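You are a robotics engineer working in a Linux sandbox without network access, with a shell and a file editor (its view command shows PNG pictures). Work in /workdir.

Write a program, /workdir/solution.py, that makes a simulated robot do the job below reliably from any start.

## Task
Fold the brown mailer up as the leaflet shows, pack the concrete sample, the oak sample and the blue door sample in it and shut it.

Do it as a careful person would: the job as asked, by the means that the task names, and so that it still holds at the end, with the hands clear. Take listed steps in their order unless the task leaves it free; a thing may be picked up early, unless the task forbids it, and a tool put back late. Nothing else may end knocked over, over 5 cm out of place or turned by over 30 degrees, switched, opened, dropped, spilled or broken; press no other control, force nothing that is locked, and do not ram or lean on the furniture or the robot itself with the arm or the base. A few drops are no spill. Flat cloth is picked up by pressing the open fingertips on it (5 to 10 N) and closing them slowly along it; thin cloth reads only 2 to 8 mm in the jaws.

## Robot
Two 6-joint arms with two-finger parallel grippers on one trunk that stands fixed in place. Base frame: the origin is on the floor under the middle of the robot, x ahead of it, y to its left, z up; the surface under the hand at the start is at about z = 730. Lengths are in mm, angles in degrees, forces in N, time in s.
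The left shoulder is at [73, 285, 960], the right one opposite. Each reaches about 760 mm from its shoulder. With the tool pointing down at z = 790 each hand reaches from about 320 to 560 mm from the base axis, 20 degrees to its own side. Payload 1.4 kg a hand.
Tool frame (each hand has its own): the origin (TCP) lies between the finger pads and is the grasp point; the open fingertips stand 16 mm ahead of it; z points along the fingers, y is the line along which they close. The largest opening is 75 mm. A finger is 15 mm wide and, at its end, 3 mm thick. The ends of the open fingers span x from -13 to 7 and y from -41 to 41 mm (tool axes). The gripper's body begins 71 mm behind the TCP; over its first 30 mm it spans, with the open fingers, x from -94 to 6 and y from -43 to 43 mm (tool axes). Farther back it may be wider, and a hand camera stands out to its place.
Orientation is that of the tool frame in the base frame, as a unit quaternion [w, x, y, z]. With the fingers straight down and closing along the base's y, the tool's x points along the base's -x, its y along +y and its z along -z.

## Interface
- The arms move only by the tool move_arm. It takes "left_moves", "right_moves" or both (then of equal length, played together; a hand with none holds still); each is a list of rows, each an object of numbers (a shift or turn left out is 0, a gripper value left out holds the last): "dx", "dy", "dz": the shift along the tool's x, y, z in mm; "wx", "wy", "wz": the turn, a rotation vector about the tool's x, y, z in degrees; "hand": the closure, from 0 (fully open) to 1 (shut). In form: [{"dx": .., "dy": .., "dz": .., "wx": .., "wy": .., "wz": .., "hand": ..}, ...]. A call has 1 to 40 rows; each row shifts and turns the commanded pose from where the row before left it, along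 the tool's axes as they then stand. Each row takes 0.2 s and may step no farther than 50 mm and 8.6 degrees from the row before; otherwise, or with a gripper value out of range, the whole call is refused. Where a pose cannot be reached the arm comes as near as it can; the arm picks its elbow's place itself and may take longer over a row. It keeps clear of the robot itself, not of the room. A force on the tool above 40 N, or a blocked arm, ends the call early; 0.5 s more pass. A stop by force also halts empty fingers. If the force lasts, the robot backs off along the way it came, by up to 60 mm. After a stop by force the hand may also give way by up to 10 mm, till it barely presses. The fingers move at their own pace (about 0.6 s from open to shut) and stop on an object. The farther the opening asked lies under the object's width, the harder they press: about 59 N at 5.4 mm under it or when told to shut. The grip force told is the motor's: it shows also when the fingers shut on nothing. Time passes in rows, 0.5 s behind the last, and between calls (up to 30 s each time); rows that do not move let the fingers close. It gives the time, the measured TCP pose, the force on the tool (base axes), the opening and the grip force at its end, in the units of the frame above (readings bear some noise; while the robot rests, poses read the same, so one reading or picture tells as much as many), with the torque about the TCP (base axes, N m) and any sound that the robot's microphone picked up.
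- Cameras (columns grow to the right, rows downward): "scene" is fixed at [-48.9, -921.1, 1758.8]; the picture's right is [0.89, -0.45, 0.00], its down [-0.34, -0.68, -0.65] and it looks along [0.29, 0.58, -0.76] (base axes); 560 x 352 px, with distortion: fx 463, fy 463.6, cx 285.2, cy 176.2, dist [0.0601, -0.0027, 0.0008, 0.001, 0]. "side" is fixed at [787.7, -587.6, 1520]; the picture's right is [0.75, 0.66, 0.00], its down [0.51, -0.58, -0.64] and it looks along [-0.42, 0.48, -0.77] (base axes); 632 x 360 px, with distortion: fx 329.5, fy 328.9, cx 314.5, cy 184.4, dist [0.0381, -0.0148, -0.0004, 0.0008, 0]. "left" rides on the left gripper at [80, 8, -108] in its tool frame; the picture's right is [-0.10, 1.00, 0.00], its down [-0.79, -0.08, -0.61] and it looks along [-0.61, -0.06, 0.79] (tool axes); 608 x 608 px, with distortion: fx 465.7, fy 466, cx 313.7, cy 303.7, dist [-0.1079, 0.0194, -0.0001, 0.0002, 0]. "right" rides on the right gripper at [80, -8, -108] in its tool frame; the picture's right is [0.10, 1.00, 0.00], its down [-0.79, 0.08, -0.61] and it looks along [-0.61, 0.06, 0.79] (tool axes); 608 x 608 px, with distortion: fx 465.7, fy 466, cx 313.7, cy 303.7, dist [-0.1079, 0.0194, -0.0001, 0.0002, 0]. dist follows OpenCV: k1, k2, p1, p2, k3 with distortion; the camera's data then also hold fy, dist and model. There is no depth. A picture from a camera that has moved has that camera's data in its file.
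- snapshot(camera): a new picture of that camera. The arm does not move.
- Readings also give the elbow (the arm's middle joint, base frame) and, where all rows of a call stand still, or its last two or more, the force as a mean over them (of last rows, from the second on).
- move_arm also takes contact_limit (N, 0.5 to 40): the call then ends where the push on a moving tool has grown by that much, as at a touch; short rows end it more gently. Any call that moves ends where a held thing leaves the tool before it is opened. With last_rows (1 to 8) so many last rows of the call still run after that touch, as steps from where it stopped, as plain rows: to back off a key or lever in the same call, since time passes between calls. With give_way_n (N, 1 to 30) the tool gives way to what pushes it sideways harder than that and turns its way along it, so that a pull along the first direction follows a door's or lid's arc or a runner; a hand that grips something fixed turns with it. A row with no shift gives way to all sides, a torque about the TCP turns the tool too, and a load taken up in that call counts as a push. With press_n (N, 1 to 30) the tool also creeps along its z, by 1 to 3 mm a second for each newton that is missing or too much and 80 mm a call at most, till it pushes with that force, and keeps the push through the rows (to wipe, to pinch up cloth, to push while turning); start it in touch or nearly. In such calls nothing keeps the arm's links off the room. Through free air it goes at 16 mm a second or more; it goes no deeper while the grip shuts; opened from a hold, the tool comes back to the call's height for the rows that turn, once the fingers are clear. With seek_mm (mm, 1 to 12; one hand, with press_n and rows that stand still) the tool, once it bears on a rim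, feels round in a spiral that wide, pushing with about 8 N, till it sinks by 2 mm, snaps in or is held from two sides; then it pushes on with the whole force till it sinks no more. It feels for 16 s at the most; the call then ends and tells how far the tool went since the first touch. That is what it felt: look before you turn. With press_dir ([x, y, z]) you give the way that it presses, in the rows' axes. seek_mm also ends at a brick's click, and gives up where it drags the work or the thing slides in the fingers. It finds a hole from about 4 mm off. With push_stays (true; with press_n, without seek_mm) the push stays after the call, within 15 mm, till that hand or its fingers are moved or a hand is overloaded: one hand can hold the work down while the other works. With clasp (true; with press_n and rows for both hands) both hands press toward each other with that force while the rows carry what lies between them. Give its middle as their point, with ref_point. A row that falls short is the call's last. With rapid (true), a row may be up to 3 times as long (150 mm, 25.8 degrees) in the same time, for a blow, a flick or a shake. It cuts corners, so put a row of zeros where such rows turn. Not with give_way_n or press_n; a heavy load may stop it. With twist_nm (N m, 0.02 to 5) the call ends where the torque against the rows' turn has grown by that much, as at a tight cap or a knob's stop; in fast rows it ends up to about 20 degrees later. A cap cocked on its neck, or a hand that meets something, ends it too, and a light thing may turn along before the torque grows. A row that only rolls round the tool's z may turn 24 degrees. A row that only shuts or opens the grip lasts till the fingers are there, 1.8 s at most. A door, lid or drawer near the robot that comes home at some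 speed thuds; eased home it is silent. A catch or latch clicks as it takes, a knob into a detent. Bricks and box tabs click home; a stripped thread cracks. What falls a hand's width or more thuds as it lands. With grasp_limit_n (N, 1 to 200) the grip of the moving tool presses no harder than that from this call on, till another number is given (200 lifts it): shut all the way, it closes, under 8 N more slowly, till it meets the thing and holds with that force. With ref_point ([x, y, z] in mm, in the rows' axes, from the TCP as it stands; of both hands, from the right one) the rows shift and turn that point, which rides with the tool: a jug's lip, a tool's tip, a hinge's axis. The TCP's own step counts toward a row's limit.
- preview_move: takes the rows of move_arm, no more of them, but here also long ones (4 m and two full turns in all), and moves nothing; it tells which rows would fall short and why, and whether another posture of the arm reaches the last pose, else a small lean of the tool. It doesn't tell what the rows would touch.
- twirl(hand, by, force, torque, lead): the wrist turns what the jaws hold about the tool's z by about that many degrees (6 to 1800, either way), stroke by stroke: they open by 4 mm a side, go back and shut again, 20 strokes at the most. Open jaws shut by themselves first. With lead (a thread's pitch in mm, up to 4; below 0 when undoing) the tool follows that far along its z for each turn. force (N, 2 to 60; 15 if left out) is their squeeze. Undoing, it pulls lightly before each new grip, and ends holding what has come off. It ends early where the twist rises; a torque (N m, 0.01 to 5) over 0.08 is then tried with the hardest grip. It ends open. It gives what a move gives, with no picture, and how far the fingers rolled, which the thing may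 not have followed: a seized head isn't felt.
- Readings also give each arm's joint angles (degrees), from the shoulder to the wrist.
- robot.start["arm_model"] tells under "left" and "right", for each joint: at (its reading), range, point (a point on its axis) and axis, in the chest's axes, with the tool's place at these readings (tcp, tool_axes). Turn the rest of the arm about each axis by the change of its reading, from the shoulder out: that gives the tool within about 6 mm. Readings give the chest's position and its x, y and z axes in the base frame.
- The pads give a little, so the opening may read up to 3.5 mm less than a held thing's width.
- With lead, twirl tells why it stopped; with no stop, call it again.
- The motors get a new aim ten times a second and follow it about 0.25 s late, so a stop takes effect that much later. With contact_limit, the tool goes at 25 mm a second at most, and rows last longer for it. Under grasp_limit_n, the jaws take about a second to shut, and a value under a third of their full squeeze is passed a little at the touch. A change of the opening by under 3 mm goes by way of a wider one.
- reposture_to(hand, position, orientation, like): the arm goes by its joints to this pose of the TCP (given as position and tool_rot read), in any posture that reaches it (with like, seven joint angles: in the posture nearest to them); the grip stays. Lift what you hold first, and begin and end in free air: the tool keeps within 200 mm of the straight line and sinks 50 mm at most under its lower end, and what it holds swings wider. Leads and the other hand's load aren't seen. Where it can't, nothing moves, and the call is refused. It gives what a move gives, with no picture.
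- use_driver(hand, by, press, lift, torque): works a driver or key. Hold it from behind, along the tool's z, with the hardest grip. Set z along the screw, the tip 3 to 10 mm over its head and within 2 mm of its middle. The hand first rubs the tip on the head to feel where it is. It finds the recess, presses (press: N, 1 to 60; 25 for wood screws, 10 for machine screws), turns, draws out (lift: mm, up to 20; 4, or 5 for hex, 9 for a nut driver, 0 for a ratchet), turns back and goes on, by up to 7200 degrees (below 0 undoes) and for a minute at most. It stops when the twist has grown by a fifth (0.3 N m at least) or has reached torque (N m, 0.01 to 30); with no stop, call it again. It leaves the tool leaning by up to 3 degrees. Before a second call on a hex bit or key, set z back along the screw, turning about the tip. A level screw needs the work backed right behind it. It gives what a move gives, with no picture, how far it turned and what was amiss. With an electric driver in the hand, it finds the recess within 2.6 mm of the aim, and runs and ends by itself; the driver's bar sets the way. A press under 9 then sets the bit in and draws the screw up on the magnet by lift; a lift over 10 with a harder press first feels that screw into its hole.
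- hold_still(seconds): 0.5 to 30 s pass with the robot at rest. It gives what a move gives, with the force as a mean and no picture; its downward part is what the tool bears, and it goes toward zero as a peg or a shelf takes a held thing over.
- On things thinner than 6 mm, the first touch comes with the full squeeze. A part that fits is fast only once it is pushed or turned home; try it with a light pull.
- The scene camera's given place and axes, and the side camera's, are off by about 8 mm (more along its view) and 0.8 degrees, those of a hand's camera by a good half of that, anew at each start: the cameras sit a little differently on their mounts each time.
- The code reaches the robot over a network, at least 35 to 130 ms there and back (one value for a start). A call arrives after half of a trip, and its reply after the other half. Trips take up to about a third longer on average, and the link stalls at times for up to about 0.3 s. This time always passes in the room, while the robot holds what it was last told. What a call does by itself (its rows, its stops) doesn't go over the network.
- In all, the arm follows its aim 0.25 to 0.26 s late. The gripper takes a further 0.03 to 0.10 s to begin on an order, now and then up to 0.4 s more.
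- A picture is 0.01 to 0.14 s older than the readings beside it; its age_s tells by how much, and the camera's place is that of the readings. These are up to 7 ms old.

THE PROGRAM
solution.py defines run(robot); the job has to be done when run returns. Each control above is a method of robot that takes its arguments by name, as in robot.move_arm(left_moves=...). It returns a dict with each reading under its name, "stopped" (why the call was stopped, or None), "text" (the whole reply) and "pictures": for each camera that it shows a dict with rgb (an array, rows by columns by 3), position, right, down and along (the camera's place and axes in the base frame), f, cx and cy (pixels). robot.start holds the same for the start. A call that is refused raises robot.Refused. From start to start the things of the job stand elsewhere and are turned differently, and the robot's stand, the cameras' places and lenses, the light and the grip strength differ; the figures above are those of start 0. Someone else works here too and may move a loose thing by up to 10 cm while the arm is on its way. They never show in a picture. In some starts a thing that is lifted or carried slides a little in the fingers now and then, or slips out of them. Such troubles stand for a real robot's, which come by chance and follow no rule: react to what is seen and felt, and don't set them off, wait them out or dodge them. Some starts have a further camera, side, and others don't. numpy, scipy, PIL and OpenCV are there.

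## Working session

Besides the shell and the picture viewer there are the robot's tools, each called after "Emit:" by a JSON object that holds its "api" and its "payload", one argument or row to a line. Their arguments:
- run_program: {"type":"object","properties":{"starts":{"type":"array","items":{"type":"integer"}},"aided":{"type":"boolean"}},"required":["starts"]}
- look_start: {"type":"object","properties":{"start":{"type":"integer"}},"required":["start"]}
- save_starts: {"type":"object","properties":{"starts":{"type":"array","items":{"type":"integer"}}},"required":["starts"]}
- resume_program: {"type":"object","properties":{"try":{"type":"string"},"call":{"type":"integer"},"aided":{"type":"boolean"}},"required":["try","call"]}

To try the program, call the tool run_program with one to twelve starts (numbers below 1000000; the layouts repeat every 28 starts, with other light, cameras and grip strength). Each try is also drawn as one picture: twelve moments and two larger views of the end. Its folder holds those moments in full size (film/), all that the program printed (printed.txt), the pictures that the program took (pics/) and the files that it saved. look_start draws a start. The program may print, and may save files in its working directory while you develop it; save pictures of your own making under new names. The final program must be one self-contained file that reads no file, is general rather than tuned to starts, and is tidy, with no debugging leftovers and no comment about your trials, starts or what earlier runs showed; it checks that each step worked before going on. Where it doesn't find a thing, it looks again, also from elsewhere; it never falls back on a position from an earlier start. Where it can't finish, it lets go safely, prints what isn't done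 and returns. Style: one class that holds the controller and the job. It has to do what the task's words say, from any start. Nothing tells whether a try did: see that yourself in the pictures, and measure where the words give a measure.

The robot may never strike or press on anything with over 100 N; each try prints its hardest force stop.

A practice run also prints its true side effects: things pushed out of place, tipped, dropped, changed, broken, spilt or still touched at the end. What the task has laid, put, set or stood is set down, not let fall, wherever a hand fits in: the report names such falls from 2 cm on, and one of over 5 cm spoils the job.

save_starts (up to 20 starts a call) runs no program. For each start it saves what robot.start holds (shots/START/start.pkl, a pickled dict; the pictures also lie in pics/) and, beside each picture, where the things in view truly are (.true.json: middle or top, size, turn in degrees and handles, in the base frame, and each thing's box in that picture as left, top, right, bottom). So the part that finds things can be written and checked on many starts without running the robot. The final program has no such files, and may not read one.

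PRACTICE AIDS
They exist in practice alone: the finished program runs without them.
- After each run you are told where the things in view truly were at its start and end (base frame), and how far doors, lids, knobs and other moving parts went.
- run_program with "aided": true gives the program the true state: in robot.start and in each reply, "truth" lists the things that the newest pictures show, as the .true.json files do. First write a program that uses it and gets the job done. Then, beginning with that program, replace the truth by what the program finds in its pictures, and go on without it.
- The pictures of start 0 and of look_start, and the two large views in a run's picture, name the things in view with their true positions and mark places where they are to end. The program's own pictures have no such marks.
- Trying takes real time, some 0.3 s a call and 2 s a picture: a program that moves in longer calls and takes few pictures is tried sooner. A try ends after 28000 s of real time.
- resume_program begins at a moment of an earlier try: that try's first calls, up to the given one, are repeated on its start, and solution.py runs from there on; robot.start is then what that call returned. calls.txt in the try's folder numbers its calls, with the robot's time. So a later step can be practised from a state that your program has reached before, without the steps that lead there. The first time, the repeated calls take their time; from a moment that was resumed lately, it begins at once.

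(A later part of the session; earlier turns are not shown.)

```bash
cd /workdir/dev; cat ctl.py
```

```text
class Setback(Exception):
    """A move or a step did not go as planned."""


class MailerJob:
    """Poses are the fingertips' place and the tool's axes, with the force to push with. Boxes are x, y, heading."""

    def __init__(self, robot):
        self.robot = robot
        self.now = dict(robot.start)
        chest = np.array(robot.start["chest position"])
        self.arms = {h: make_arm(robot.start["arm_model"][h], chest) for h in HANDS}
        self.command = {h: self.read_pose(h) for h in HANDS}
        self.aim = {h: self.joints(h) for h in HANDS}
        self.strain = {h: np.zeros(6) for h in HANDS}
        self.push = {h: NO_PUSH for h in HANDS}
        self.opening = {h: OPEN for h in HANDS}
        self.clicks = 0
        self.sights, self.blank_poses = [], []
        self.box = np.zeros(3)
        self.folds = self.former = {name: 0.0 for name in PANELS if name != "floor"}
        self.backdrop = {h: 0 for h in HANDS}
        self.samples, self.packed = {}, []
        self.locked, self.lid_gap = set(), np.inf
        self.free = np.zeros(MAP.shape[:2])

    # ---- readings
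    def joints(self, hand):
        return np.array(self.now[hand + "_joint angles"])[JOINTS]

    def read_pose(self, hand):
        return np.array(self.now[hand + "_position"], float), from_quat(self.now[hand + "_tool_rot"])

    def tip_at(self, hand, q):
        tcp, tool = true_forward(self.arms[hand], q)[:2]
        return tcp + tool @ TIP, tool, NO_PUSH

    def tip_pose(self, hand):
        return self.tip_at(hand, self.aim[hand] - self.strain[hand])

    def height_over(self, hand, pose):
        return self.tip_at(hand, self.joints(hand))[0][2] - pose[0][2]

    def picture(self, camera):
        reply = self.robot.snapshot(camera=camera)
        self.now.update(reply)
        return read_colours(make_camera(reply["pictures"][camera]))

    def true_camera(self, hand, q, cam, error):
        read, read_axes = forward(self.arms[hand], q)[:2]
        true, true_axes = true_forward(self.arms[hand], q, error)[:2]
        return dict(cam, at=true + true_axes @ (read_axes.T @ (cam["at"] - read) + error[9:12]),
                    axes=true_axes @ from_rotvec(error[6:9]) @ read_axes.T @ cam["axes"])

    def view(self, hand):
        cam = self.picture(hand)
        return self.true_camera(hand, self.joints(hand), cam, self.arms[hand]["error"])

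    # ---- motion
    def play(self, paths, openings=None, carrying=False, **options):
        """Send one row for each joint posture in the paths, rounded as the robot rounds them."""
        count, first = max(len(path) for path in paths.values()), 0
        while first < count:
            rows = {hand: [] for hand in paths}
            for i in range(first, min(first + 40, count)):
                for hand, path in paths.items():
                    self.aim[hand] = path[min(i, len(path) - 1)]
                    tcp, tool = forward(self.arms[hand], self.aim[hand])[:2]
                    last, last_tool = self.command[hand]
                    shift, turn = np.round(last_tool.T @ (tcp - last), 1), np.round(to_rotvec(last_tool.T @ tool), 2)
                    rows[hand].append(dict(zip(("dx", "dy", "dz", "wx", "wy", "wz"), map(float, (*shift, *turn)))))
                    self.command[hand] = last + last_tool @ shift, last_tool @ from_rotvec(turn)
                    if openings is not None:
                        self.opening[hand] = float(np.take(openings, i, mode="clip"))
                        rows[hand][-1]["hand"] = 1 - self.opening[hand] / OPEN
            try:
                self.now.update(self.robot.move_arm(**{h + "_moves": r for h, r in rows.items()}, **options))
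                stop = self.now["stopped"] or "a pose was out of reach" * ("out of reach" in self.now["text"])
            except self.robot.Refused as refusal:
                stop = str(refusal)
            self.clicks += self.now["text"].count("click")
            row = re.search(r"row (\d+)", stop)
            if "left the tool" in stop and row and not carrying:
                first += max(int(row.group(1)), 1)
                for hand, path in paths.items():
                    self.synchronise(hand, path[min(first, len(path)) - 1])
            elif stop:
                self.log("STOP", self.now["text"][:400].replace("\n", " "))  # dev
                for hand in paths:
                    self.strain[hand], self.push[hand] = np.zeros(6), NO_PUSH
                    self.synchronise(hand, self.joints(hand))
                raise Setback(stop)
            else:
                first += 40

    def synchronise(self, hand, q):
        """Make the commanded pose known exactly, by a move to a posture or to a pose a little higher."""
        arm = self.arms[hand]
        here, tool = forward(arm, q)[:2]
        self.aim[hand], self.command[hand] = q, (here, tool)
        turn = np.roll(Rotation.from_matrix(tool).as_quat(), 1).tolist()
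        for tcp in (here, here + [0, 0, 8], here + [12, 0, 12], here - 25 * tool[:, 2]):
            like = inverse(arm, tcp, tool, q, forward)[0]
            try:
                self.now.update(self.robot.reposture_to(hand=hand, position=tcp.tolist(), orientation=turn,
                                                        like=np.insert(like, 2, 0).tolist()))
            except self.robot.Refused:
                continue
            self.aim[hand], self.command[hand] = like, (tcp, tool)
            return

    def wait(self, seconds):
        self.now.update(self.robot.hold_still(seconds=seconds))

    def solve(self, hand, pose, seed=None):
        arm = self.arms[hand]
        return inverse(arm, pose[0] - pose[1] @ TIP, pose[1], arm["at"] if seed is None else seed)

    def ease(self, hand, pose):
        """How far a pose stays from the joints' limits and from the robot itself, in degrees or mm."""
        arm = self.arms[hand]
        q, miss = self.solve(hand, pose)
        return min(np.abs(arm["range"] - q[:, None]).min(), q[2] - 25, own_gaps(*arm_balls(arm, q)).min()) - miss

    def joint_path(self, hand, start, goal, step=40.0, turn=7.5):
        poses = [forward(self.arms[hand], q)[:2] for q in np.linspace(start, goal, 9)]
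        need = max(max(np.linalg.norm(a[0] - b[0]) / step, np.linalg.norm(to_rotvec(a[1].T @ b[1])) / turn)
                   for a, b in zip(poses, poses[1:]))
        return list(np.linspace(start, goal, int(8 * need) + 2)[1:])

    def tip_path(self, hand, way, step=30.0):
        """Joint postures that carry the fingertips straight through poses. The soft joints are strained to push."""
        arm, q = self.arms[hand], self.aim[hand]
        rest, path = q - self.strain[hand], []
        for (tip, tool, push), (next_tip, next_tool, next_push) in zip([(*self.tip_pose(hand)[:2], self.push[hand]), *way], way):
            spin = to_rotvec(tool.T @ next_tool)
            count = int(max(np.linalg.norm(next_tip - tip) / step, np.linalg.norm(spin) / 7,
                            np.linalg.norm(next_push - push) / 4) * 0.999) + 1
            for u in np.arange(1, count + 1) / count:
                place = tip + (next_tip - tip) * u
                rest, miss = self.solve(hand, (place, tool @ from_rotvec(spin * u)), rest)
                if miss > 3: self.log("MISS", hand, np.round(place), round(miss, 1), np.round(rest))  # dev
                points, axes = true_forward(arm, rest)[2:]
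                torque = cross(axes, place - points) @ (push + (next_push - push) * u) / 1000
                self.strain[hand] = torque * (SOFTNESS + arm["error"][18:24])
                path += self.joint_path(hand, q, rest + self.strain[hand], 48.0, 8.3)
                q = path[-1]
        self.aim[hand], self.push[hand] = q, way[-1][2]
        return path

    def stroke(self, hand, way, opening=None, step=12.0, **options):
        self.play({hand: self.tip_path(hand, way, step)}, opening, **options)

    def glide(self, hand, knots, step=9.0):
        """Pass through poses while the jaws go to the openings given with them, by steps of more than 3 mm."""
        path, openings = [], [self.opening[hand]]
        for pose, opening in knots:
            part = self.tip_path(hand, [pose], step)
            stages = np.clip(int(abs(opening - openings[-1]) / 3.3), 1, len(part))
            share = np.ceil(np.arange(1, len(part) + 1) * stages / len(part)) / stages
            openings += list(np.clip(openings[-1] + (opening - openings[-1]) * share, SHUT, OPEN))
            path += part
        self.play({hand: path}, openings[1:])

    def lacking(self, hand, axes=(1, 1, 1)):
        """The further push that would bring the fingertips to where they are meant to be, along these axes."""
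        arm, q = self.arms[hand], self.joints(hand)
        give = arm["error"][18:24]
        tcp, tool, points, joint_axes = true_forward(arm, q - (self.aim[hand] - q) * give / SOFTNESS)
        tip = tcp + tool @ TIP
        levers = cross(joint_axes, tip - points)
        compliance = levers.T @ (levers * np.radians(SOFTNESS + give)[:, None]) / 1000
        return np.linalg.solve(compliance, (self.tip_pose(hand)[0] - tip) * axes)

    def steer(self, hand, knots, step=6.0, most=9.0):
        """Glide from pose to pose, and push harder or softer so that the fingertips keep to them."""
        extra = NO_PUSH
        for (tip, tool, push), opening in knots:
            self.glide(hand, [((tip, tool, push + extra), opening)], step)
            extra = limited(extra + 0.8 * self.lacking(hand), most)

    def route(self, hand, goal):
        """Joint postures that lead to a posture, clear of the card, the robot and what stands round the work."""
        arm, start, other = self.arms[hand], self.aim[hand], OTHER[hand]
        card = np.vstack([placed(COVER, self.box, folds) for folds in (self.folds, self.former)])
        things = np.vstack([np.c_[card, np.zeros(len(card))][card[:, 2] > TABLE + 6],
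                            np.vstack(arm_balls(self.arms[other], self.aim[other] - self.strain[other])) + [0, 0, 0, 45]])
        low, high = arm["range"][:, 0] + [5, 5, 32, 5, 10, 5], arm["range"][:, 1] - [5, 5, 10, 5, 10, 5]

        def room(q):
            fingers, fore, upper = arm_balls(arm, q)
            x, y, z, radius = np.vstack([fingers, fore]).T
            return np.r_[gaps(np.c_[x, y, z, radius], things), own_gaps(fingers, fore, upper), z - radius - TABLE - 18,
                         np.maximum(z - 960, np.minimum(250 - y, 640 - x)) - radius]

        def judge(vias):
            knots, crowding, length = [start, *vias, goal], 0.0, 0.0
            for a, b in zip(knots, knots[1:]):
                span = np.abs((b - a) * [1.5, 1.5, 1.3, 1, 0.7, 0.4]).max()
                length += np.linalg.norm(b - a)
                for q in np.linspace(b, a, int(span / 5) + 1, endpoint=False):
                    crowding += np.maximum(wanted - room(q), 0).max() ** 2
            return crowding + 0.1 * length, crowding, vias

        def higher(q, by):
            tcp, tool = true_forward(arm, q)[:2]
            return np.clip(inverse(arm, tcp + by * EZ, tool, q, steps=8)[0], low, high)

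        wanted = np.minimum(np.minimum(room(start), room(goal)) - 2, 20)
        cost, crowding, vias = judge([])
        if crowding > 15:
            cost, crowding, vias = min((judge([higher(start, a), higher(goal, b)])
                                        for a, b in ((60, 60), (160, 60), (60, 160), (200, 200))), key=lambda v: v[0])
        chance = np.random.default_rng(0)
        for _ in range(250):
            if crowding <= 15:
                break
            shake = chance.normal(0, chance.choice([3, 8, 20]), (2, 6)) * (chance.random((2, 1)) < 0.7)
            trial = judge(list(np.clip(vias + shake, low, high)))
            if trial[0] < cost:
                cost, crowding, vias = trial
        if crowding > 15: self.log("CROWDED", hand, round(crowding))  # dev
        knots = [start, *vias, goal]
        return [q for a, b in zip(knots, knots[1:]) for q in self.joint_path(hand, a, b)]

    def fly(self, hand, pose, opening):
        goal, miss = self.solve(hand, pose)
        if miss > 3: self.log("MISS fly", hand, np.round(pose[0]), round(miss, 1), np.round(goal))  # dev
        if miss > 15:
            raise Setback("a place is out of reach")
        self.play({hand: self.route(hand, goal)}, opening)

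    def watch_from(self, hand, q):
        """Go to a posture, and open the jaws at the end so that the camera sees between them."""
        if np.abs(self.aim[hand] - q).max() > 0.5:
            path = self.route(hand, q) + [q]
            self.play({hand: path}, [self.opening[hand]] * (len(path) - 4) + [OPEN])

    def park(self, hands=HANDS):
        for hand in sorted(hands, key=lambda hand: -self.tip_pose(hand)[0][2]):
            if np.abs(self.aim[hand] - LOOKOUTS[hand]).max() > 0.5:
                self.watch_from(hand, LOOKOUTS[hand])
                self.synchronise(hand, LOOKOUTS[hand])

    def lift_off(self, hands, by=70.0):
        self.play({h: self.tip_path(h, [backed(self.tip_pose(h), back) for back in (0, 8, by)]) for h in hands})

    def let_go(self, hand, opening=30.0):
        self.stroke(hand, [self.tip_pose(hand)])
        self.stroke(hand, [self.tip_pose(hand)], opening, grasp_limit_n=200)
        self.lift_off([hand], 95)

    # ---- calibration
    def sight(self, hand):
        """Note where a hand's camera stands to the flat blank, and fit the arms' errors anew."""
        cam = self.picture(hand)
        q, before = self.joints(hand), [self.arms[h]["error"] for h in HANDS]
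        seen, information, agree = place_camera(self.true_camera(hand, q, cam, self.arms[hand]["error"]),
                                                self.blank_poses[-1], (5.0, 40.0))
        self.log("sight", hand, agree)  # dev
        if agree < 60:
            return
        turn, shift = box_frame(self.blank_poses[-1])
        both = np.kron(np.eye(2), turn)
        points, axes = forward(self.arms[hand], q)[2:]
        jitter = 0.06 * np.vstack([axes.T, np.radians(cross(axes, cam["at"] - points)).T])
        noise = 0.8 * np.linalg.inv(information + 1e-4 * np.eye(6)) + jitter @ jitter.T
        self.sights.append(dict(hand=hand, q=q, cam=dict(at=cam["at"], axes=cam["axes"]), pose=len(self.blank_poses) - 1,
                                at=turn.T @ (seen["at"] - shift), axes=turn.T @ seen["axes"],
                                whiten=np.linalg.inv(np.linalg.cholesky(both.T @ noise @ both))))
        self.calibrate()

    def sight_miss(self, sight, x):
        cam = self.true_camera(sight["hand"], sight["q"], sight["cam"], x[:24])
        turn, shift = box_frame(x[24:])
        return sight["whiten"] @ np.r_[to_rotvec(turn.T @ cam["axes"] @ sight["axes"].T),
                                       turn.T @ (cam["at"] - shift) - sight["at"]]

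    def calibrate(self):
        """Fit both arms' errors and the blank's poses to all sights so far."""
        x = np.r_[self.arms["left"]["error"], self.arms["right"]["error"], np.ravel(self.blank_poses)]
        mean = np.r_[ERROR_MEAN, ERROR_MEAN, np.ravel(self.blank_poses)]
        weight = 1 / np.r_[ERROR_SPREAD, ERROR_SPREAD, np.tile([50, 50, 20], len(self.blank_poses))] ** 2
        for trusted in (np.inf, 6.0, 6.0):
            terms = [(np.arange(24) + 24 * i, lambda e, arm=self.arms[h]: (true_forward(arm, arm["at"], e)[0] - arm["tcp"]) / 4)
                     for i, h in enumerate(HANDS)]
            terms += [(np.r_[np.arange(24) + 24 * HANDS.index(s["hand"]), 48 + 3 * s["pose"] + np.arange(3)],
                       lambda y, s=s: self.sight_miss(s, y)) for s in self.sights]
            normal, pull, misses = np.diag(weight), weight * (x - mean), []
            for used, miss in terms:
                error, jac = jacobian(miss, x[used])
                misses.append(np.linalg.norm(error) + 1e-9)
                trust = min(1.0, trusted / misses[-1]) ** 2
                normal[np.ix_(used, used)] += trust * jac.T @ jac
                pull[used] += trust * jac.T @ error
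            x = x - np.linalg.solve(normal, pull)
        self.arms["left"]["error"], self.arms["right"]["error"] = x[:24], x[24:48]
        self.blank_poses = list(x[48:].reshape(-1, 3))
        self.box = self.blank_poses[-1]
        self.misses = misses  # dev

    def sight_posture(self, hand, roll, chance):
        """A posture like those of the work, from which the camera sees much of the blank's rim."""
        turn, shift = box_frame(self.box)
        for _ in range(400):
            tip = chance.uniform((280, -330, 785), (520, 60, 885))
            out = tip - self.arms[hand]["point"][0]
            tool = (rot(EZ, np.degrees(np.arctan2(out[1], out[0]))) @ rot(EY, chance.uniform(-45, 10))
                    @ rot(EX, chance.uniform(-30, 30)) @ leaning(0, 0, 180 + roll))
            x, y, z = ((RIM @ turn.T + shift - tip) @ tool + TIP - CAMERA).T
            shown = (-x > 0.12 * z) & (-x < 1.2 * z) & (np.abs(y) < 0.5 * np.hypot(x, z))
            if shown.sum() > 130 and self.ease(hand, (tip, tool)) > 8:
                return self.solve(hand, (tip, tool))[0]
        return LOOKOUTS[hand]

    def take_sights(self, rolls):
        """Sight the blank from many postures. If it has moved meanwhile, do so again."""
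        chance = np.random.default_rng(len(self.sights))
        for _ in range(3):
            kept = len(self.sights), len(self.blank_poses), [self.arms[h]["error"] for h in HANDS]
            self.blank_poses.append(self.box)
            for hand in HANDS:
                self.sight(hand)
            for hand in HANDS:
                for roll in rolls:
                    self.watch_from(hand, self.sight_posture(hand, roll, chance))
                    self.sight(hand)
                self.park([hand])
            self.blank_poses.append(self.box)
            for hand in HANDS:
                self.sight(hand)
            counts = [sum(s["hand"] == h for s in self.sights[kept[0]:]) for h in HANDS]
            self.log("sights", counts, np.array(self.misses), *self.blank_poses)  # dev
            if np.linalg.norm(self.blank_poses[-1] - self.blank_poses[-2]) < 6 and min(counts) >= len(rolls):
                return
            del self.sights[kept[0]:], self.blank_poses[kept[1]:]
            self.arms["left"]["error"], self.arms["right"]["error"] = kept[2]
            self.find_blank()
        raise Setback("the hands' cameras could not be placed on the blank")

    # ---- looking
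    def find_blank(self):
        bias = -9.0 * (np.linalg.norm(MAP - (400, -150), axis=2) > 400)
        for view in (LOOKOUTS["left"], *BENCH_VIEWS[::-1]):
            self.watch_from("left", view)
            cams = [self.view("left"), self.view("right"), self.picture("scene")]
            self.park()
            self.box, shows = max((search_blank([cam], np.arange(-180, 180, 5), bias) for cam in cams), key=lambda f: f[1])
            self.log("blank", self.box, round(shows, 2))  # dev
            if shows > 0.8:
                return
        raise Setback("the flat mailer is not in sight")

    def note_backdrop(self):
        """Note what else looks like card from the lookouts."""
        for hand in HANDS:
            cam = self.view(hand)
            beside = 1 - grow(box_mask(cam, placed(OUTLINES, self.box, self.folds)), 14)
            self.backdrop[hand] = grow((cam["card"] > 0.4) * beside, 5)

    def look(self, hoped=None, hands=HANDS):
        """Go to the lookouts and fit the box to the pictures. Creases that were just worked start from hoped angles.

        If it fits badly, take new pictures and let it stand elsewhere, then also let all its creases go."""
        hoped = {**{wall: self.folds[wall] for wall in ("front", "back") if self.folds[wall] > 50}, **(hoped or {})}
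        self.former, self.folds = self.folds, {**self.folds, **hoped}
        self.park(hands)
        fits = []
        for loose, doubt in ((hoped, 1.0), (hoped, 1.3), (self.folds, 2.0)):
            cams = [self.view(hand) for hand in hands]
            cams = [dict(cam, card=cam["card"] * (1 - self.backdrop[hand])) for hand, cam in zip(hands, cams)]
            self.keep(cams, hoped, hands)  # dev
            fit = rough_box(cams, self.box, self.folds, {name: self.former[name] for name in loose}, roam=bool(fits))
            fit = fine_box(cams, *fit, loose)
            fits.append((doubt * max(misfit(cam, *fit) for cam in cams), *fit))
            if fits[-1][0] < 0.045:
                break
        error, self.box, self.folds = min(fits, key=lambda fit: fit[0])
        self.former = self.folds
        self.compare(np.array([100 * fit[0] for fit in fits]), hoped)  # dev
        if error > 0.4:
            raise Setback("the mailer is not in sight")
```

```bash
cd /workdir/dev; sed -n 1,350p job.py
```

```text
    # ---- steps that are checked
    def achieve(self, what, done, step, hoped=None, tries=3):
        """Do a step and look at the box, till the step is seen to be done."""
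        for _ in range(tries):
            if done():
                return
            self.log("STEP", what)  # dev
            try:
                step()
            except Setback as trouble:
                print(f"While I tried to {what}: {trouble}")
                self.withdraw()
            self.look(hoped)
        if not done():
            raise Setback(f"I could not {what}")

    def withdraw(self):
        """Let go of the card and back both hands out."""
        self.empty_hand()
        for hand in HANDS:
            if self.tip_pose(hand)[0][2] < TABLE + 290:
                with suppress(Setback):
                    self.let_go(hand, max(self.opening[hand], 12.0))

    def box_at(self, station):
        off = self.box - STATIONS[station]
        return np.linalg.norm(off[:2]) < 16 and abs(wrap(off[2])) < 5

    def bring_to(self, station):
        move, hoped, tries = (self.carry, {"front": 86}, 3) if self.folds["front"] > 55 else (self.slide_blank, {}, 12)
        self.achieve("move the mailer", lambda: self.box_at(station), lambda: move(np.array(STATIONS[station], float)),
                     hoped, tries)

    # ---- strokes in the box's frame
    def at(self, point, lean, push=NO_PUSH, pad=NO_PUSH):
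        turn, shift = box_frame(self.box)
        tool = turn @ leaning(*lean)
        return turn @ point + shift - tool @ pad, tool, turn @ push

    def upright(self, hand, point):
        """An orientation that reaches a point well: leaning outward the farther away it is."""
        out = point[:2] - self.arms[hand]["point"][0][:2]
        tilt = np.radians(np.clip((np.linalg.norm(out) - 440) / 5.5, 0, 50))
        return tool_axes([*(unit(out) * np.sin(tilt)), -np.cos(tilt)], [*-out, 0])

    def press_on(self, poses, force, above=60.0):
        """Put shut fingertips on places and press."""
        for hand, pose in poses.items():
            self.fly(hand, backed(pose, above), SHUT)
        self.play({h: self.tip_path(h, [backed(pose, 10)]) + self.tip_path(h, [backed(pose, 0), (*pose[:2], -force * EZ)], 6)
                   for h, pose in poses.items()})

    def hold(self, hand, xy, lean, above=60.0):
        self.press_on({hand: self.at([*xy, CARD + 2], lean)}, 22.0, above)

    def drag(self, tracks, force):
        """Press fingertips on a thing and slide it along their tracks of places and orientations."""
        self.press_on({hand: track[0] for hand, track in tracks.items()}, force)
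        paths = {}
        for hand, track in tracks.items():
            track = [*track, (track[-1][0] + 6 * unit(track[-1][0] - track[-2][0] + 1e-6), track[-1][1])]
            way = [(b, tool, force * (0.5 * unit(b - a + 1e-6) - EZ)) for (a, _), (b, tool) in zip(track, track[1:])]
            paths[hand] = self.tip_path(hand, way + [(*track[-1], -force * EZ)], 40)
        self.play(paths)
        self.lift_off(tracks, 50)

    def follow(self, hand, knots, step=12.0):
        """Carry the shut fingertips over places on panels: (panel, place, crease angles, lean)."""
        self.stroke(hand, [self.at(face_point(*knot), knot[3]) for knot in knots], SHUT, step)

    # ---- moving the mailer
    def slide_blank(self, goal):
        """Slide the flat blank's middle to its place, then turn it there, as far as the hands reach in one go.

        The fingertips creep over the card, so they go farther than the blank is to."""
        def path(shift, spin, count):
            return [np.r_[(start + shift * u - rot(EZ, self.box[2] + spin * u) @ BLANK_MIDDLE)[:2], self.box[2] + spin * u]
                    for u in np.linspace(0, 1, count)]

        start, end = (box_frame(pose)[0] @ BLANK_MIDDLE + box_frame(pose)[1] for pose in (self.box, goal))
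        spin = wrap(goal[2] - self.box[2]) * (np.linalg.norm(end - start) < 45)
        count = int(max(np.linalg.norm(end - start) / 10, abs(spin) / 2.2)) + 3
        poses = path(1.2 * (end - start), 1.25 * spin + np.clip(spin, -2, 2), count)
        tracks = np.array([PRESS_SPOTS @ turn.T + shift for turn, shift in map(box_frame, poses)])
        ease = {}
        for hand in HANDS:
            reach = np.linalg.norm(tracks[..., :2] - self.arms[hand]["point"][0][:2], axis=2)
            ease[hand] = np.minimum.accumulate(np.minimum(np.minimum(570 - reach, reach - 240), tracks[..., 0] - 300))
        apart = tracks[:, :, None, :2] - tracks[:, None, :, :2]
        both = np.minimum(np.minimum(ease["left"][:, :, None], ease["right"][:, None]),
                          np.minimum.accumulate(np.minimum(apart[..., 1] - 110, np.linalg.norm(apart, axis=3) - 190)))
        steps = int((both.max((1, 2)) > 0).sum())
        if steps >= 3:
            spots = dict(zip(HANDS, np.unravel_index(both[steps - 1].argmax(), both.shape[1:])))
        else:
            hand, steps = max(HANDS, key=lambda hand: SIGN[hand] * start[1]), count
            off_middle = np.linalg.norm(PRESS_SPOTS - BLANK_MIDDLE, axis=1)
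            spots = {hand: np.argmax(5 * np.minimum(ease[hand][-1], 0) - off_middle)}
        self.log("slide", self.box, steps, count, [PRESS_SPOTS[i] for i in spots.values()])  # dev
        self.drag({hand: [(point, self.upright(hand, point)) for point in tracks[:steps, i]] for hand, i in spots.items()}, 12)
        self.box = path(end - start, spin, count)[steps - 1]

    def carry(self, goal):
        """Draw the box to a pose by its front wall."""
        turn, shift = panel_frames(dict(front=87))["front"]
        tip, tool = turn @ [-104, -28, HINGE_Z] + shift, tool_axes(turn @ rot(EZ, 22) @ EX, -EY)

        def pose(box):
            turn, shift = box_frame(box)
            return turn @ tip + shift, turn @ tool, NO_PUSH

        start = np.r_[self.box[:2], goal[2] + wrap(self.box[2] - goal[2])]
        self.fly("right", backed(pose(start), 75), 49.0)
        self.stroke("right", [pose(start)], step=20)
        self.stroke("right", [pose(start)], SHUT)
        self.stroke("right", [raised(pose(box), 1.5) for box in np.linspace(start, goal, 12)] + [pose(goal)] * 2, step=15)
        self.box = goal
        self.stroke("right", [pose(goal)], 49.0)
        self.lift_off(["right"])

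    # ---- folding the tray
    def peel(self, hand, hinge, outward, length, start, top, camera, force, sideways=0.0):
        """Raise a flap by the friction of one open finger's pad against its edge, and ease it back.

        The second finger stays low and keeps the panel behind the crease down. The other hand holds the blank
        and pushes back."""
        hinge, outward, holder = np.array([*hinge, 2.0]), np.array([*outward, 0.0]), OTHER[hand]
        held, weight = self.tip_pose(holder)[:2], self.push[holder]
        start = np.clip(start, 0, 25)
        lower = np.clip(length * np.sin(np.radians(start)) - 1, 0, 8)

        def pose(angle, push, beyond=0.0, above=0.0, up=0.0):
            radial = outward * np.cos(np.radians(angle)) + EZ * np.sin(np.radians(angle))
            tilt = np.degrees(np.arcsin((max(lower, 5) + 2 - 0.88 * length * radial[2]) / OPEN))
            lean = (*(-tilt * outward + sideways * cross(EZ, outward))[:2], camera)
            tool = leaning(*lean)
            pad = np.array([2 - np.clip(30 * tool[2, 0], -4.5, 4.5), OPEN / 2 * np.sign(tool[:, 1] @ outward), -lower])
            return self.at(hinge + (length + beyond) * radial + above * EZ, lean, up * EZ - push * radial, pad)

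        def braced(way, step):
            paths = {hand: [], holder: []}
            for knot in way:
                path, before = self.tip_path(hand, [knot], step), self.aim[holder]
                after = self.tip_path(holder, [(*held, weight - 0.4 * knot[2] * [1, 1, 0])])[-1]
                paths[hand] += path
                paths[holder] += list(np.linspace(before, after, len(path) + 1)[1:])
            self.play(paths)

        down = 4.0 if start < 5 else 0.0
        self.fly(hand, pose(start, 0, 10, 50), OPEN)
        self.stroke(hand, [pose(start, 0, 5, 7)], step=25)
        braced([pose(start, 0, 4, -1), pose(start, 0, 4, -1.5, -down), pose(start, force / 2, 0, -1.5, -down),
                pose(start, force, 0, -1.5, -down * 0.75)], 3)
        braced([pose(angle, force, up=2) for angle in np.linspace(start, top, 6)[1:]], 4)
        braced([pose(top * 0.75, force * 0.8), pose(top / 2, force * 0.6), pose(top / 2, 0, 3)], 6)
        self.stroke(hand, [pose(top / 2, 0, 14), pose(top / 2, 0, 20, 40)], step=20)
        self.lift_off([holder])

    def slip_under(self, hand, edge, outward, lean):
        """Bring the shut fingertips, just over the table, under a flap's raised edge."""
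        edge, outward = np.array([*edge, -(TIP_CORNERS @ leaning(*lean).T)[:, 2].min()]), np.array([*outward, 0.0])
        self.fly(hand, self.at(edge + 30 * outward + 45 * EZ, lean), SHUT)
        self.stroke(hand, [self.at(edge + 14 * outward + 8 * EZ, lean)], step=20)
        self.stroke(hand, [self.at(edge + 8 * outward + EZ, lean), self.at(edge - 12 * outward + EZ, lean)], step=6)

    def peel_tuck(self):
        self.bring_to("flat")
        self.hold("left", (-10, 0), (40, 20, 270))
        self.peel("right", (254, 30), (1, 0), 65.7, self.folds["tuck"], 41, 270, 12)

    def peel_front(self):
        self.bring_to("flat")
        self.hold("right", (30, -45), (-40, 15, 255))
        self.peel("left", (-61.5, -45), (-1, 0), 72.8, self.folds["front"], 41, 270, 15, -22)

    def edge_height(self, side):
        return panel_point(side + " inner", [0, 252.9 * SIGN[side], 0], self.folds)[2]

    def peel_side(self, side):
        self.bring_to("sides")
        y, start = SIGN[side], np.degrees(np.arcsin(np.clip(self.edge_height(side) / 73.1, 0, 0.5)))
        self.hold(OTHER[side], (-25, -150 * y), (10, 10 * y, 180 - 20 * y))
        self.peel(side, (-26, 179.8 * y), (0, y), 73.1, start, 48, 180, 13, -14 * y)

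    def raise_front(self):
        def knots(*rows):
            return [("front", (-121, -45), dict(front=angle), (lean, 5, 270)) for angle, lean in rows]

        self.achieve("lift the front wall's edge", lambda: self.folds["front"] > 11.5, self.peel_front, {"front": 14}, 5)
        self.bring_to("flat")
        self.hold("right", (30, -45), (-40, 15, 255))
        self.slip_under("left", (-132, -45), (-1, 0), (48, 5, 270))
        self.follow("left", knots((30, 48), (50, 48), (70, 48), (90, 48), (110, 45), (125, 42), (140, 42), (148, 42)))
        self.stroke("left", [self.at(face_point(*knots((148, 42))[0]), (42, 5, 270), 10 * unit([1, 0, -1.4]))])
        self.wait(DWELL)
        self.follow("left", knots((125, 42), (105, 45), (85, 45), (60, 45)))
        self.lift_off(HANDS)

    def raise_back(self):
        """Lead the tuck flap up and over, which raises the lid and the back wall."""
        def knots(*rows):
            return [("tuck", (298, -35), dict(back=back, lid=lid, tuck=tuck), lean) for back, lid, tuck, lean in rows]

        low, middle, high = (-42, 38, 245), (-32, 30, 250), (-20, 18, 255)
        self.bring_to("back")
        self.hold("left", (-30, 215), (53, 10, 255), 45)
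        self.slip_under("right", (317, -35), (1, 0), low)
        self.follow("right", knots((3, 3, 26, low), (22, 14, 25, low), (40, 16, 24, middle), (60, 17, 24, middle),
                                   *((angle, 17, 24, high) for angle in (78, 94, 108)),
                                   *((angle, 18, 24, high) for angle in (120, 135, 143))), 18)
        self.wait(DWELL)
        self.follow("right", knots((135, 12, 18, high), (120, 10, 17, high), (105, 8, 17, high), (95, 6, 17, high),
                                   (80, 3, 17, high), (64, 0, 17, middle)), 25)
        self.lift_off(["left"], 45)

    def fold_ear(self, station, side, wall):
        self.bring_to(station)
        ear, y = f"{side} {wall} ear", SIGN[side]
        self.hold(OTHER[side], (-5, -150 * y), (5, 10 * y, 180 - (30 if station == "left back ear" and y < 0 else 60) * y))
        leans, place = EAR_LEANS[ear], (85.5 if wall == "back" else -85.5, 146 * y)
        sweep = [(min(self.folds[ear], 0), self.folds[wall]), *EAR_SWEEP[1:]]
        knots = [(ear, place, {ear: angle, wall: given}, lean) for (angle, given), lean in zip(sweep, leans)]
        ready = face_point(*knots[0], gap=9)
        self.fly(side, self.at(ready + [0, 45 * y, 30], leans[0]), SHUT)
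        self.stroke(side, [self.at(ready + [0, 25 * y, 5], leans[0]), self.at(ready, leans[0])])
        self.follow(side, knots)
        self.wait(DWELL)
        self.follow(side, knots[-2:3:-1])
        self.stroke(side, [self.at(face_point(*knots[4], gap=12), leans[4])])
        self.lift_off(HANDS)

    def grip_ear(self, side):
        """Pinch a back ear, and with it stand the back wall upright and press the box down."""
        ear, wall = side + " back ear", self.folds["back"]

        def pose(angle, push=NO_PUSH):
            return self.at(panel_point(ear, [101, 133 * SIGN[side], HINGE_Z], {"back": angle, ear: 90}), (angle - 42, 0, 180), push)

        self.fly(side, backed(pose(wall), 80), 52.0)
        self.stroke(side, [pose(wall)], step=20)
        self.stroke(side, [pose(wall)], SHUT)
        self.stroke(side, [pose(angle) for angle in np.linspace(wall, 86, 5)] + [pose(87, -22 * EZ)])

    def tip_lid_back(self, hand):
        """Bend the lid back a little, out of the hands' way."""
        def pose(angle, gap=0.0):
            return self.at(panel_point("lid", [202, 55 * SIGN[hand], 6 + gap], dict(back=89, lid=angle)), (62, -5 * SIGN[hand], 180))

        self.fly(hand, pose(12, 45), SHUT)
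        self.stroke(hand, [pose(12), pose(-10), pose(-36)])
        self.wait(2)
        self.stroke(hand, [pose(-10), pose(0, 45)], step=20)

    def fork(self, side, outer, top, inner, reach, force, x, lean, tilt, outside):
        """The pose in which the leading finger's tip lies on an inner wall while the other finger trails outside."""
        y = SIGN[side]
        lean = (lean, -y * tilt, 180)
        folds = {side + " outer": outer, side + " top": top, side + " inner": inner}
        touch = face_point(side + " inner", (x, (183.3 + reach) * y), folds, lean, gap=-1.0)
        across = leaning(*lean)[:, 1]
        opening = max(outside - touch[1] * y, 0) / across[1]
        push = force * panel_frames(folds)[side + " inner"][0][:, 2]
        return self.at(touch + across * y * opening / 2, lean, push), opening

    def astride(self, side, z, force=0.0):
        return self.at([10, 99.5 * SIGN[side], z], (40, 0, 180), -force * EZ)

    def straddle(self, side):
        self.fly(side, backed(self.astride(side, 22), 105), 40.0)
        self.stroke(side, [self.astride(side, 22)], step=20)

    def brace(self, side):
        """Pinch a side wall that the fingers straddle, and press it down."""
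        self.stroke(side, [self.astride(side, 21)] * 5, SHUT, grasp_limit_n=22)
        self.stroke(side, [self.astride(side, 20, 16)])

    def lock(self, side, clicks):
        """Squeeze a rolled wall, then draw it down with an easy grip, till its tabs are heard to click in."""
        for height in (26, 23, 20, 23):
            self.stroke(side, [self.astride(side, height)], step=6)
            self.stroke(side, [self.astride(side, height)], SHUT, grasp_limit_n=200)
            self.stroke(side, [self.astride(side, height - 6, 3)] * 4, SHUT, grasp_limit_n=5)
            self.stroke(side, [self.astride(side, height - 6)] * 4, 11.0)
            if self.clicks > clicks:
                self.locked.add(side)
                break
        self.brace(side)

    def rolled(self, side):
        return self.folds[side + " outer"] > 78 and self.folds[side + " top"] + self.folds[side + " inner"] > 150

    def roll_side(self, side):
        """Raise a side wall, roll it over the ears and lock it, while the other hand holds the box."""
        if not self.rolled(side):
            self.loosen_side(side, 9.0)
        self.bring_to("sides")
        y, holder, clicks = SIGN[side], OTHER[side], self.clicks
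        if holder in self.locked:
            self.straddle(holder)
            self.brace(holder)
        else:
            self.grip_ear(holder)
        if self.folds["lid"] > -3:
            self.tip_lid_back(side)
        self.look({"back": 87, "lid": -5, holder + " back ear": 88}, [side])
        if self.rolled(side):
            self.straddle(side)
        else:
            self.slip_under(side, (0, 249 * y), (0, y), (20, -48 * y, 180))
            self.steer(side, [self.fork(side, *row) for row in ROLL_SWEEP])
        self.lock(side, clicks)
        self.let_go(holder)
        self.let_go(side)

    def loosen_side(self, side, height):
        self.achieve(f"lift the {side} side's edge", lambda: self.edge_height(side) > height, lambda: self.peel_side(side),
                     {side + " inner": 12}, 4)

    def fold_tray(self):
        self.bring_to("flat")
        self.take_sights((-60, 0, 60))
        self.note_backdrop()
        self.mark("flat")  # dev
        self.achieve("lift the tuck flap's edge", lambda: self.folds["tuck"] > 11.5, self.peel_tuck, {"tuck": 15}, 5)
        self.achieve("raise the front wall", lambda: self.folds["front"] > 60, self.raise_front,
                     {"front": 85, "left front ear": -12, "right front ear": -12})
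        self.mark("front")  # dev
        self.achieve("raise the back wall", lambda: self.folds["back"] > 60, self.raise_back, {"back": 78, "lid": 11})
        self.mark("walls")  # dev
        for station, side, wall in (("right back ear", "right", "back"), ("right back ear", "left", "front"),
                                    ("left back ear", "right", "front"), ("left back ear", "left", "back")):
            ear = f"{side} {wall} ear"
            self.achieve(f"fold the {ear} in", lambda: self.folds[ear] > 60, lambda: self.fold_ear(station, side, wall),
                         {ear: 88, wall: 72, **({"left front ear": 72} if ear == "left back ear" else {})})
        self.mark("ears")  # dev
        for side in HANDS:
            with suppress(Setback):
                self.loosen_side(side, 13.5)
        self.mark("peeled")  # dev
        for side in ("right", "left"):
            hoped = {side + " outer": 90, side + " top": 83, side + " inner": 97, "front": 86, "back": 87, "lid": -5,
                     side + " front ear": 90, side + " back ear": 90}
            self.achieve(f"roll the {side} side wall", lambda: side in self.locked and self.rolled(side),
                         lambda: self.roll_side(side), hoped)
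            self.mark(side)  # dev

    # ---- the samples
    def find_samples(self):
        """Find the samples that are not packed yet, and chart where the mat is free."""
```

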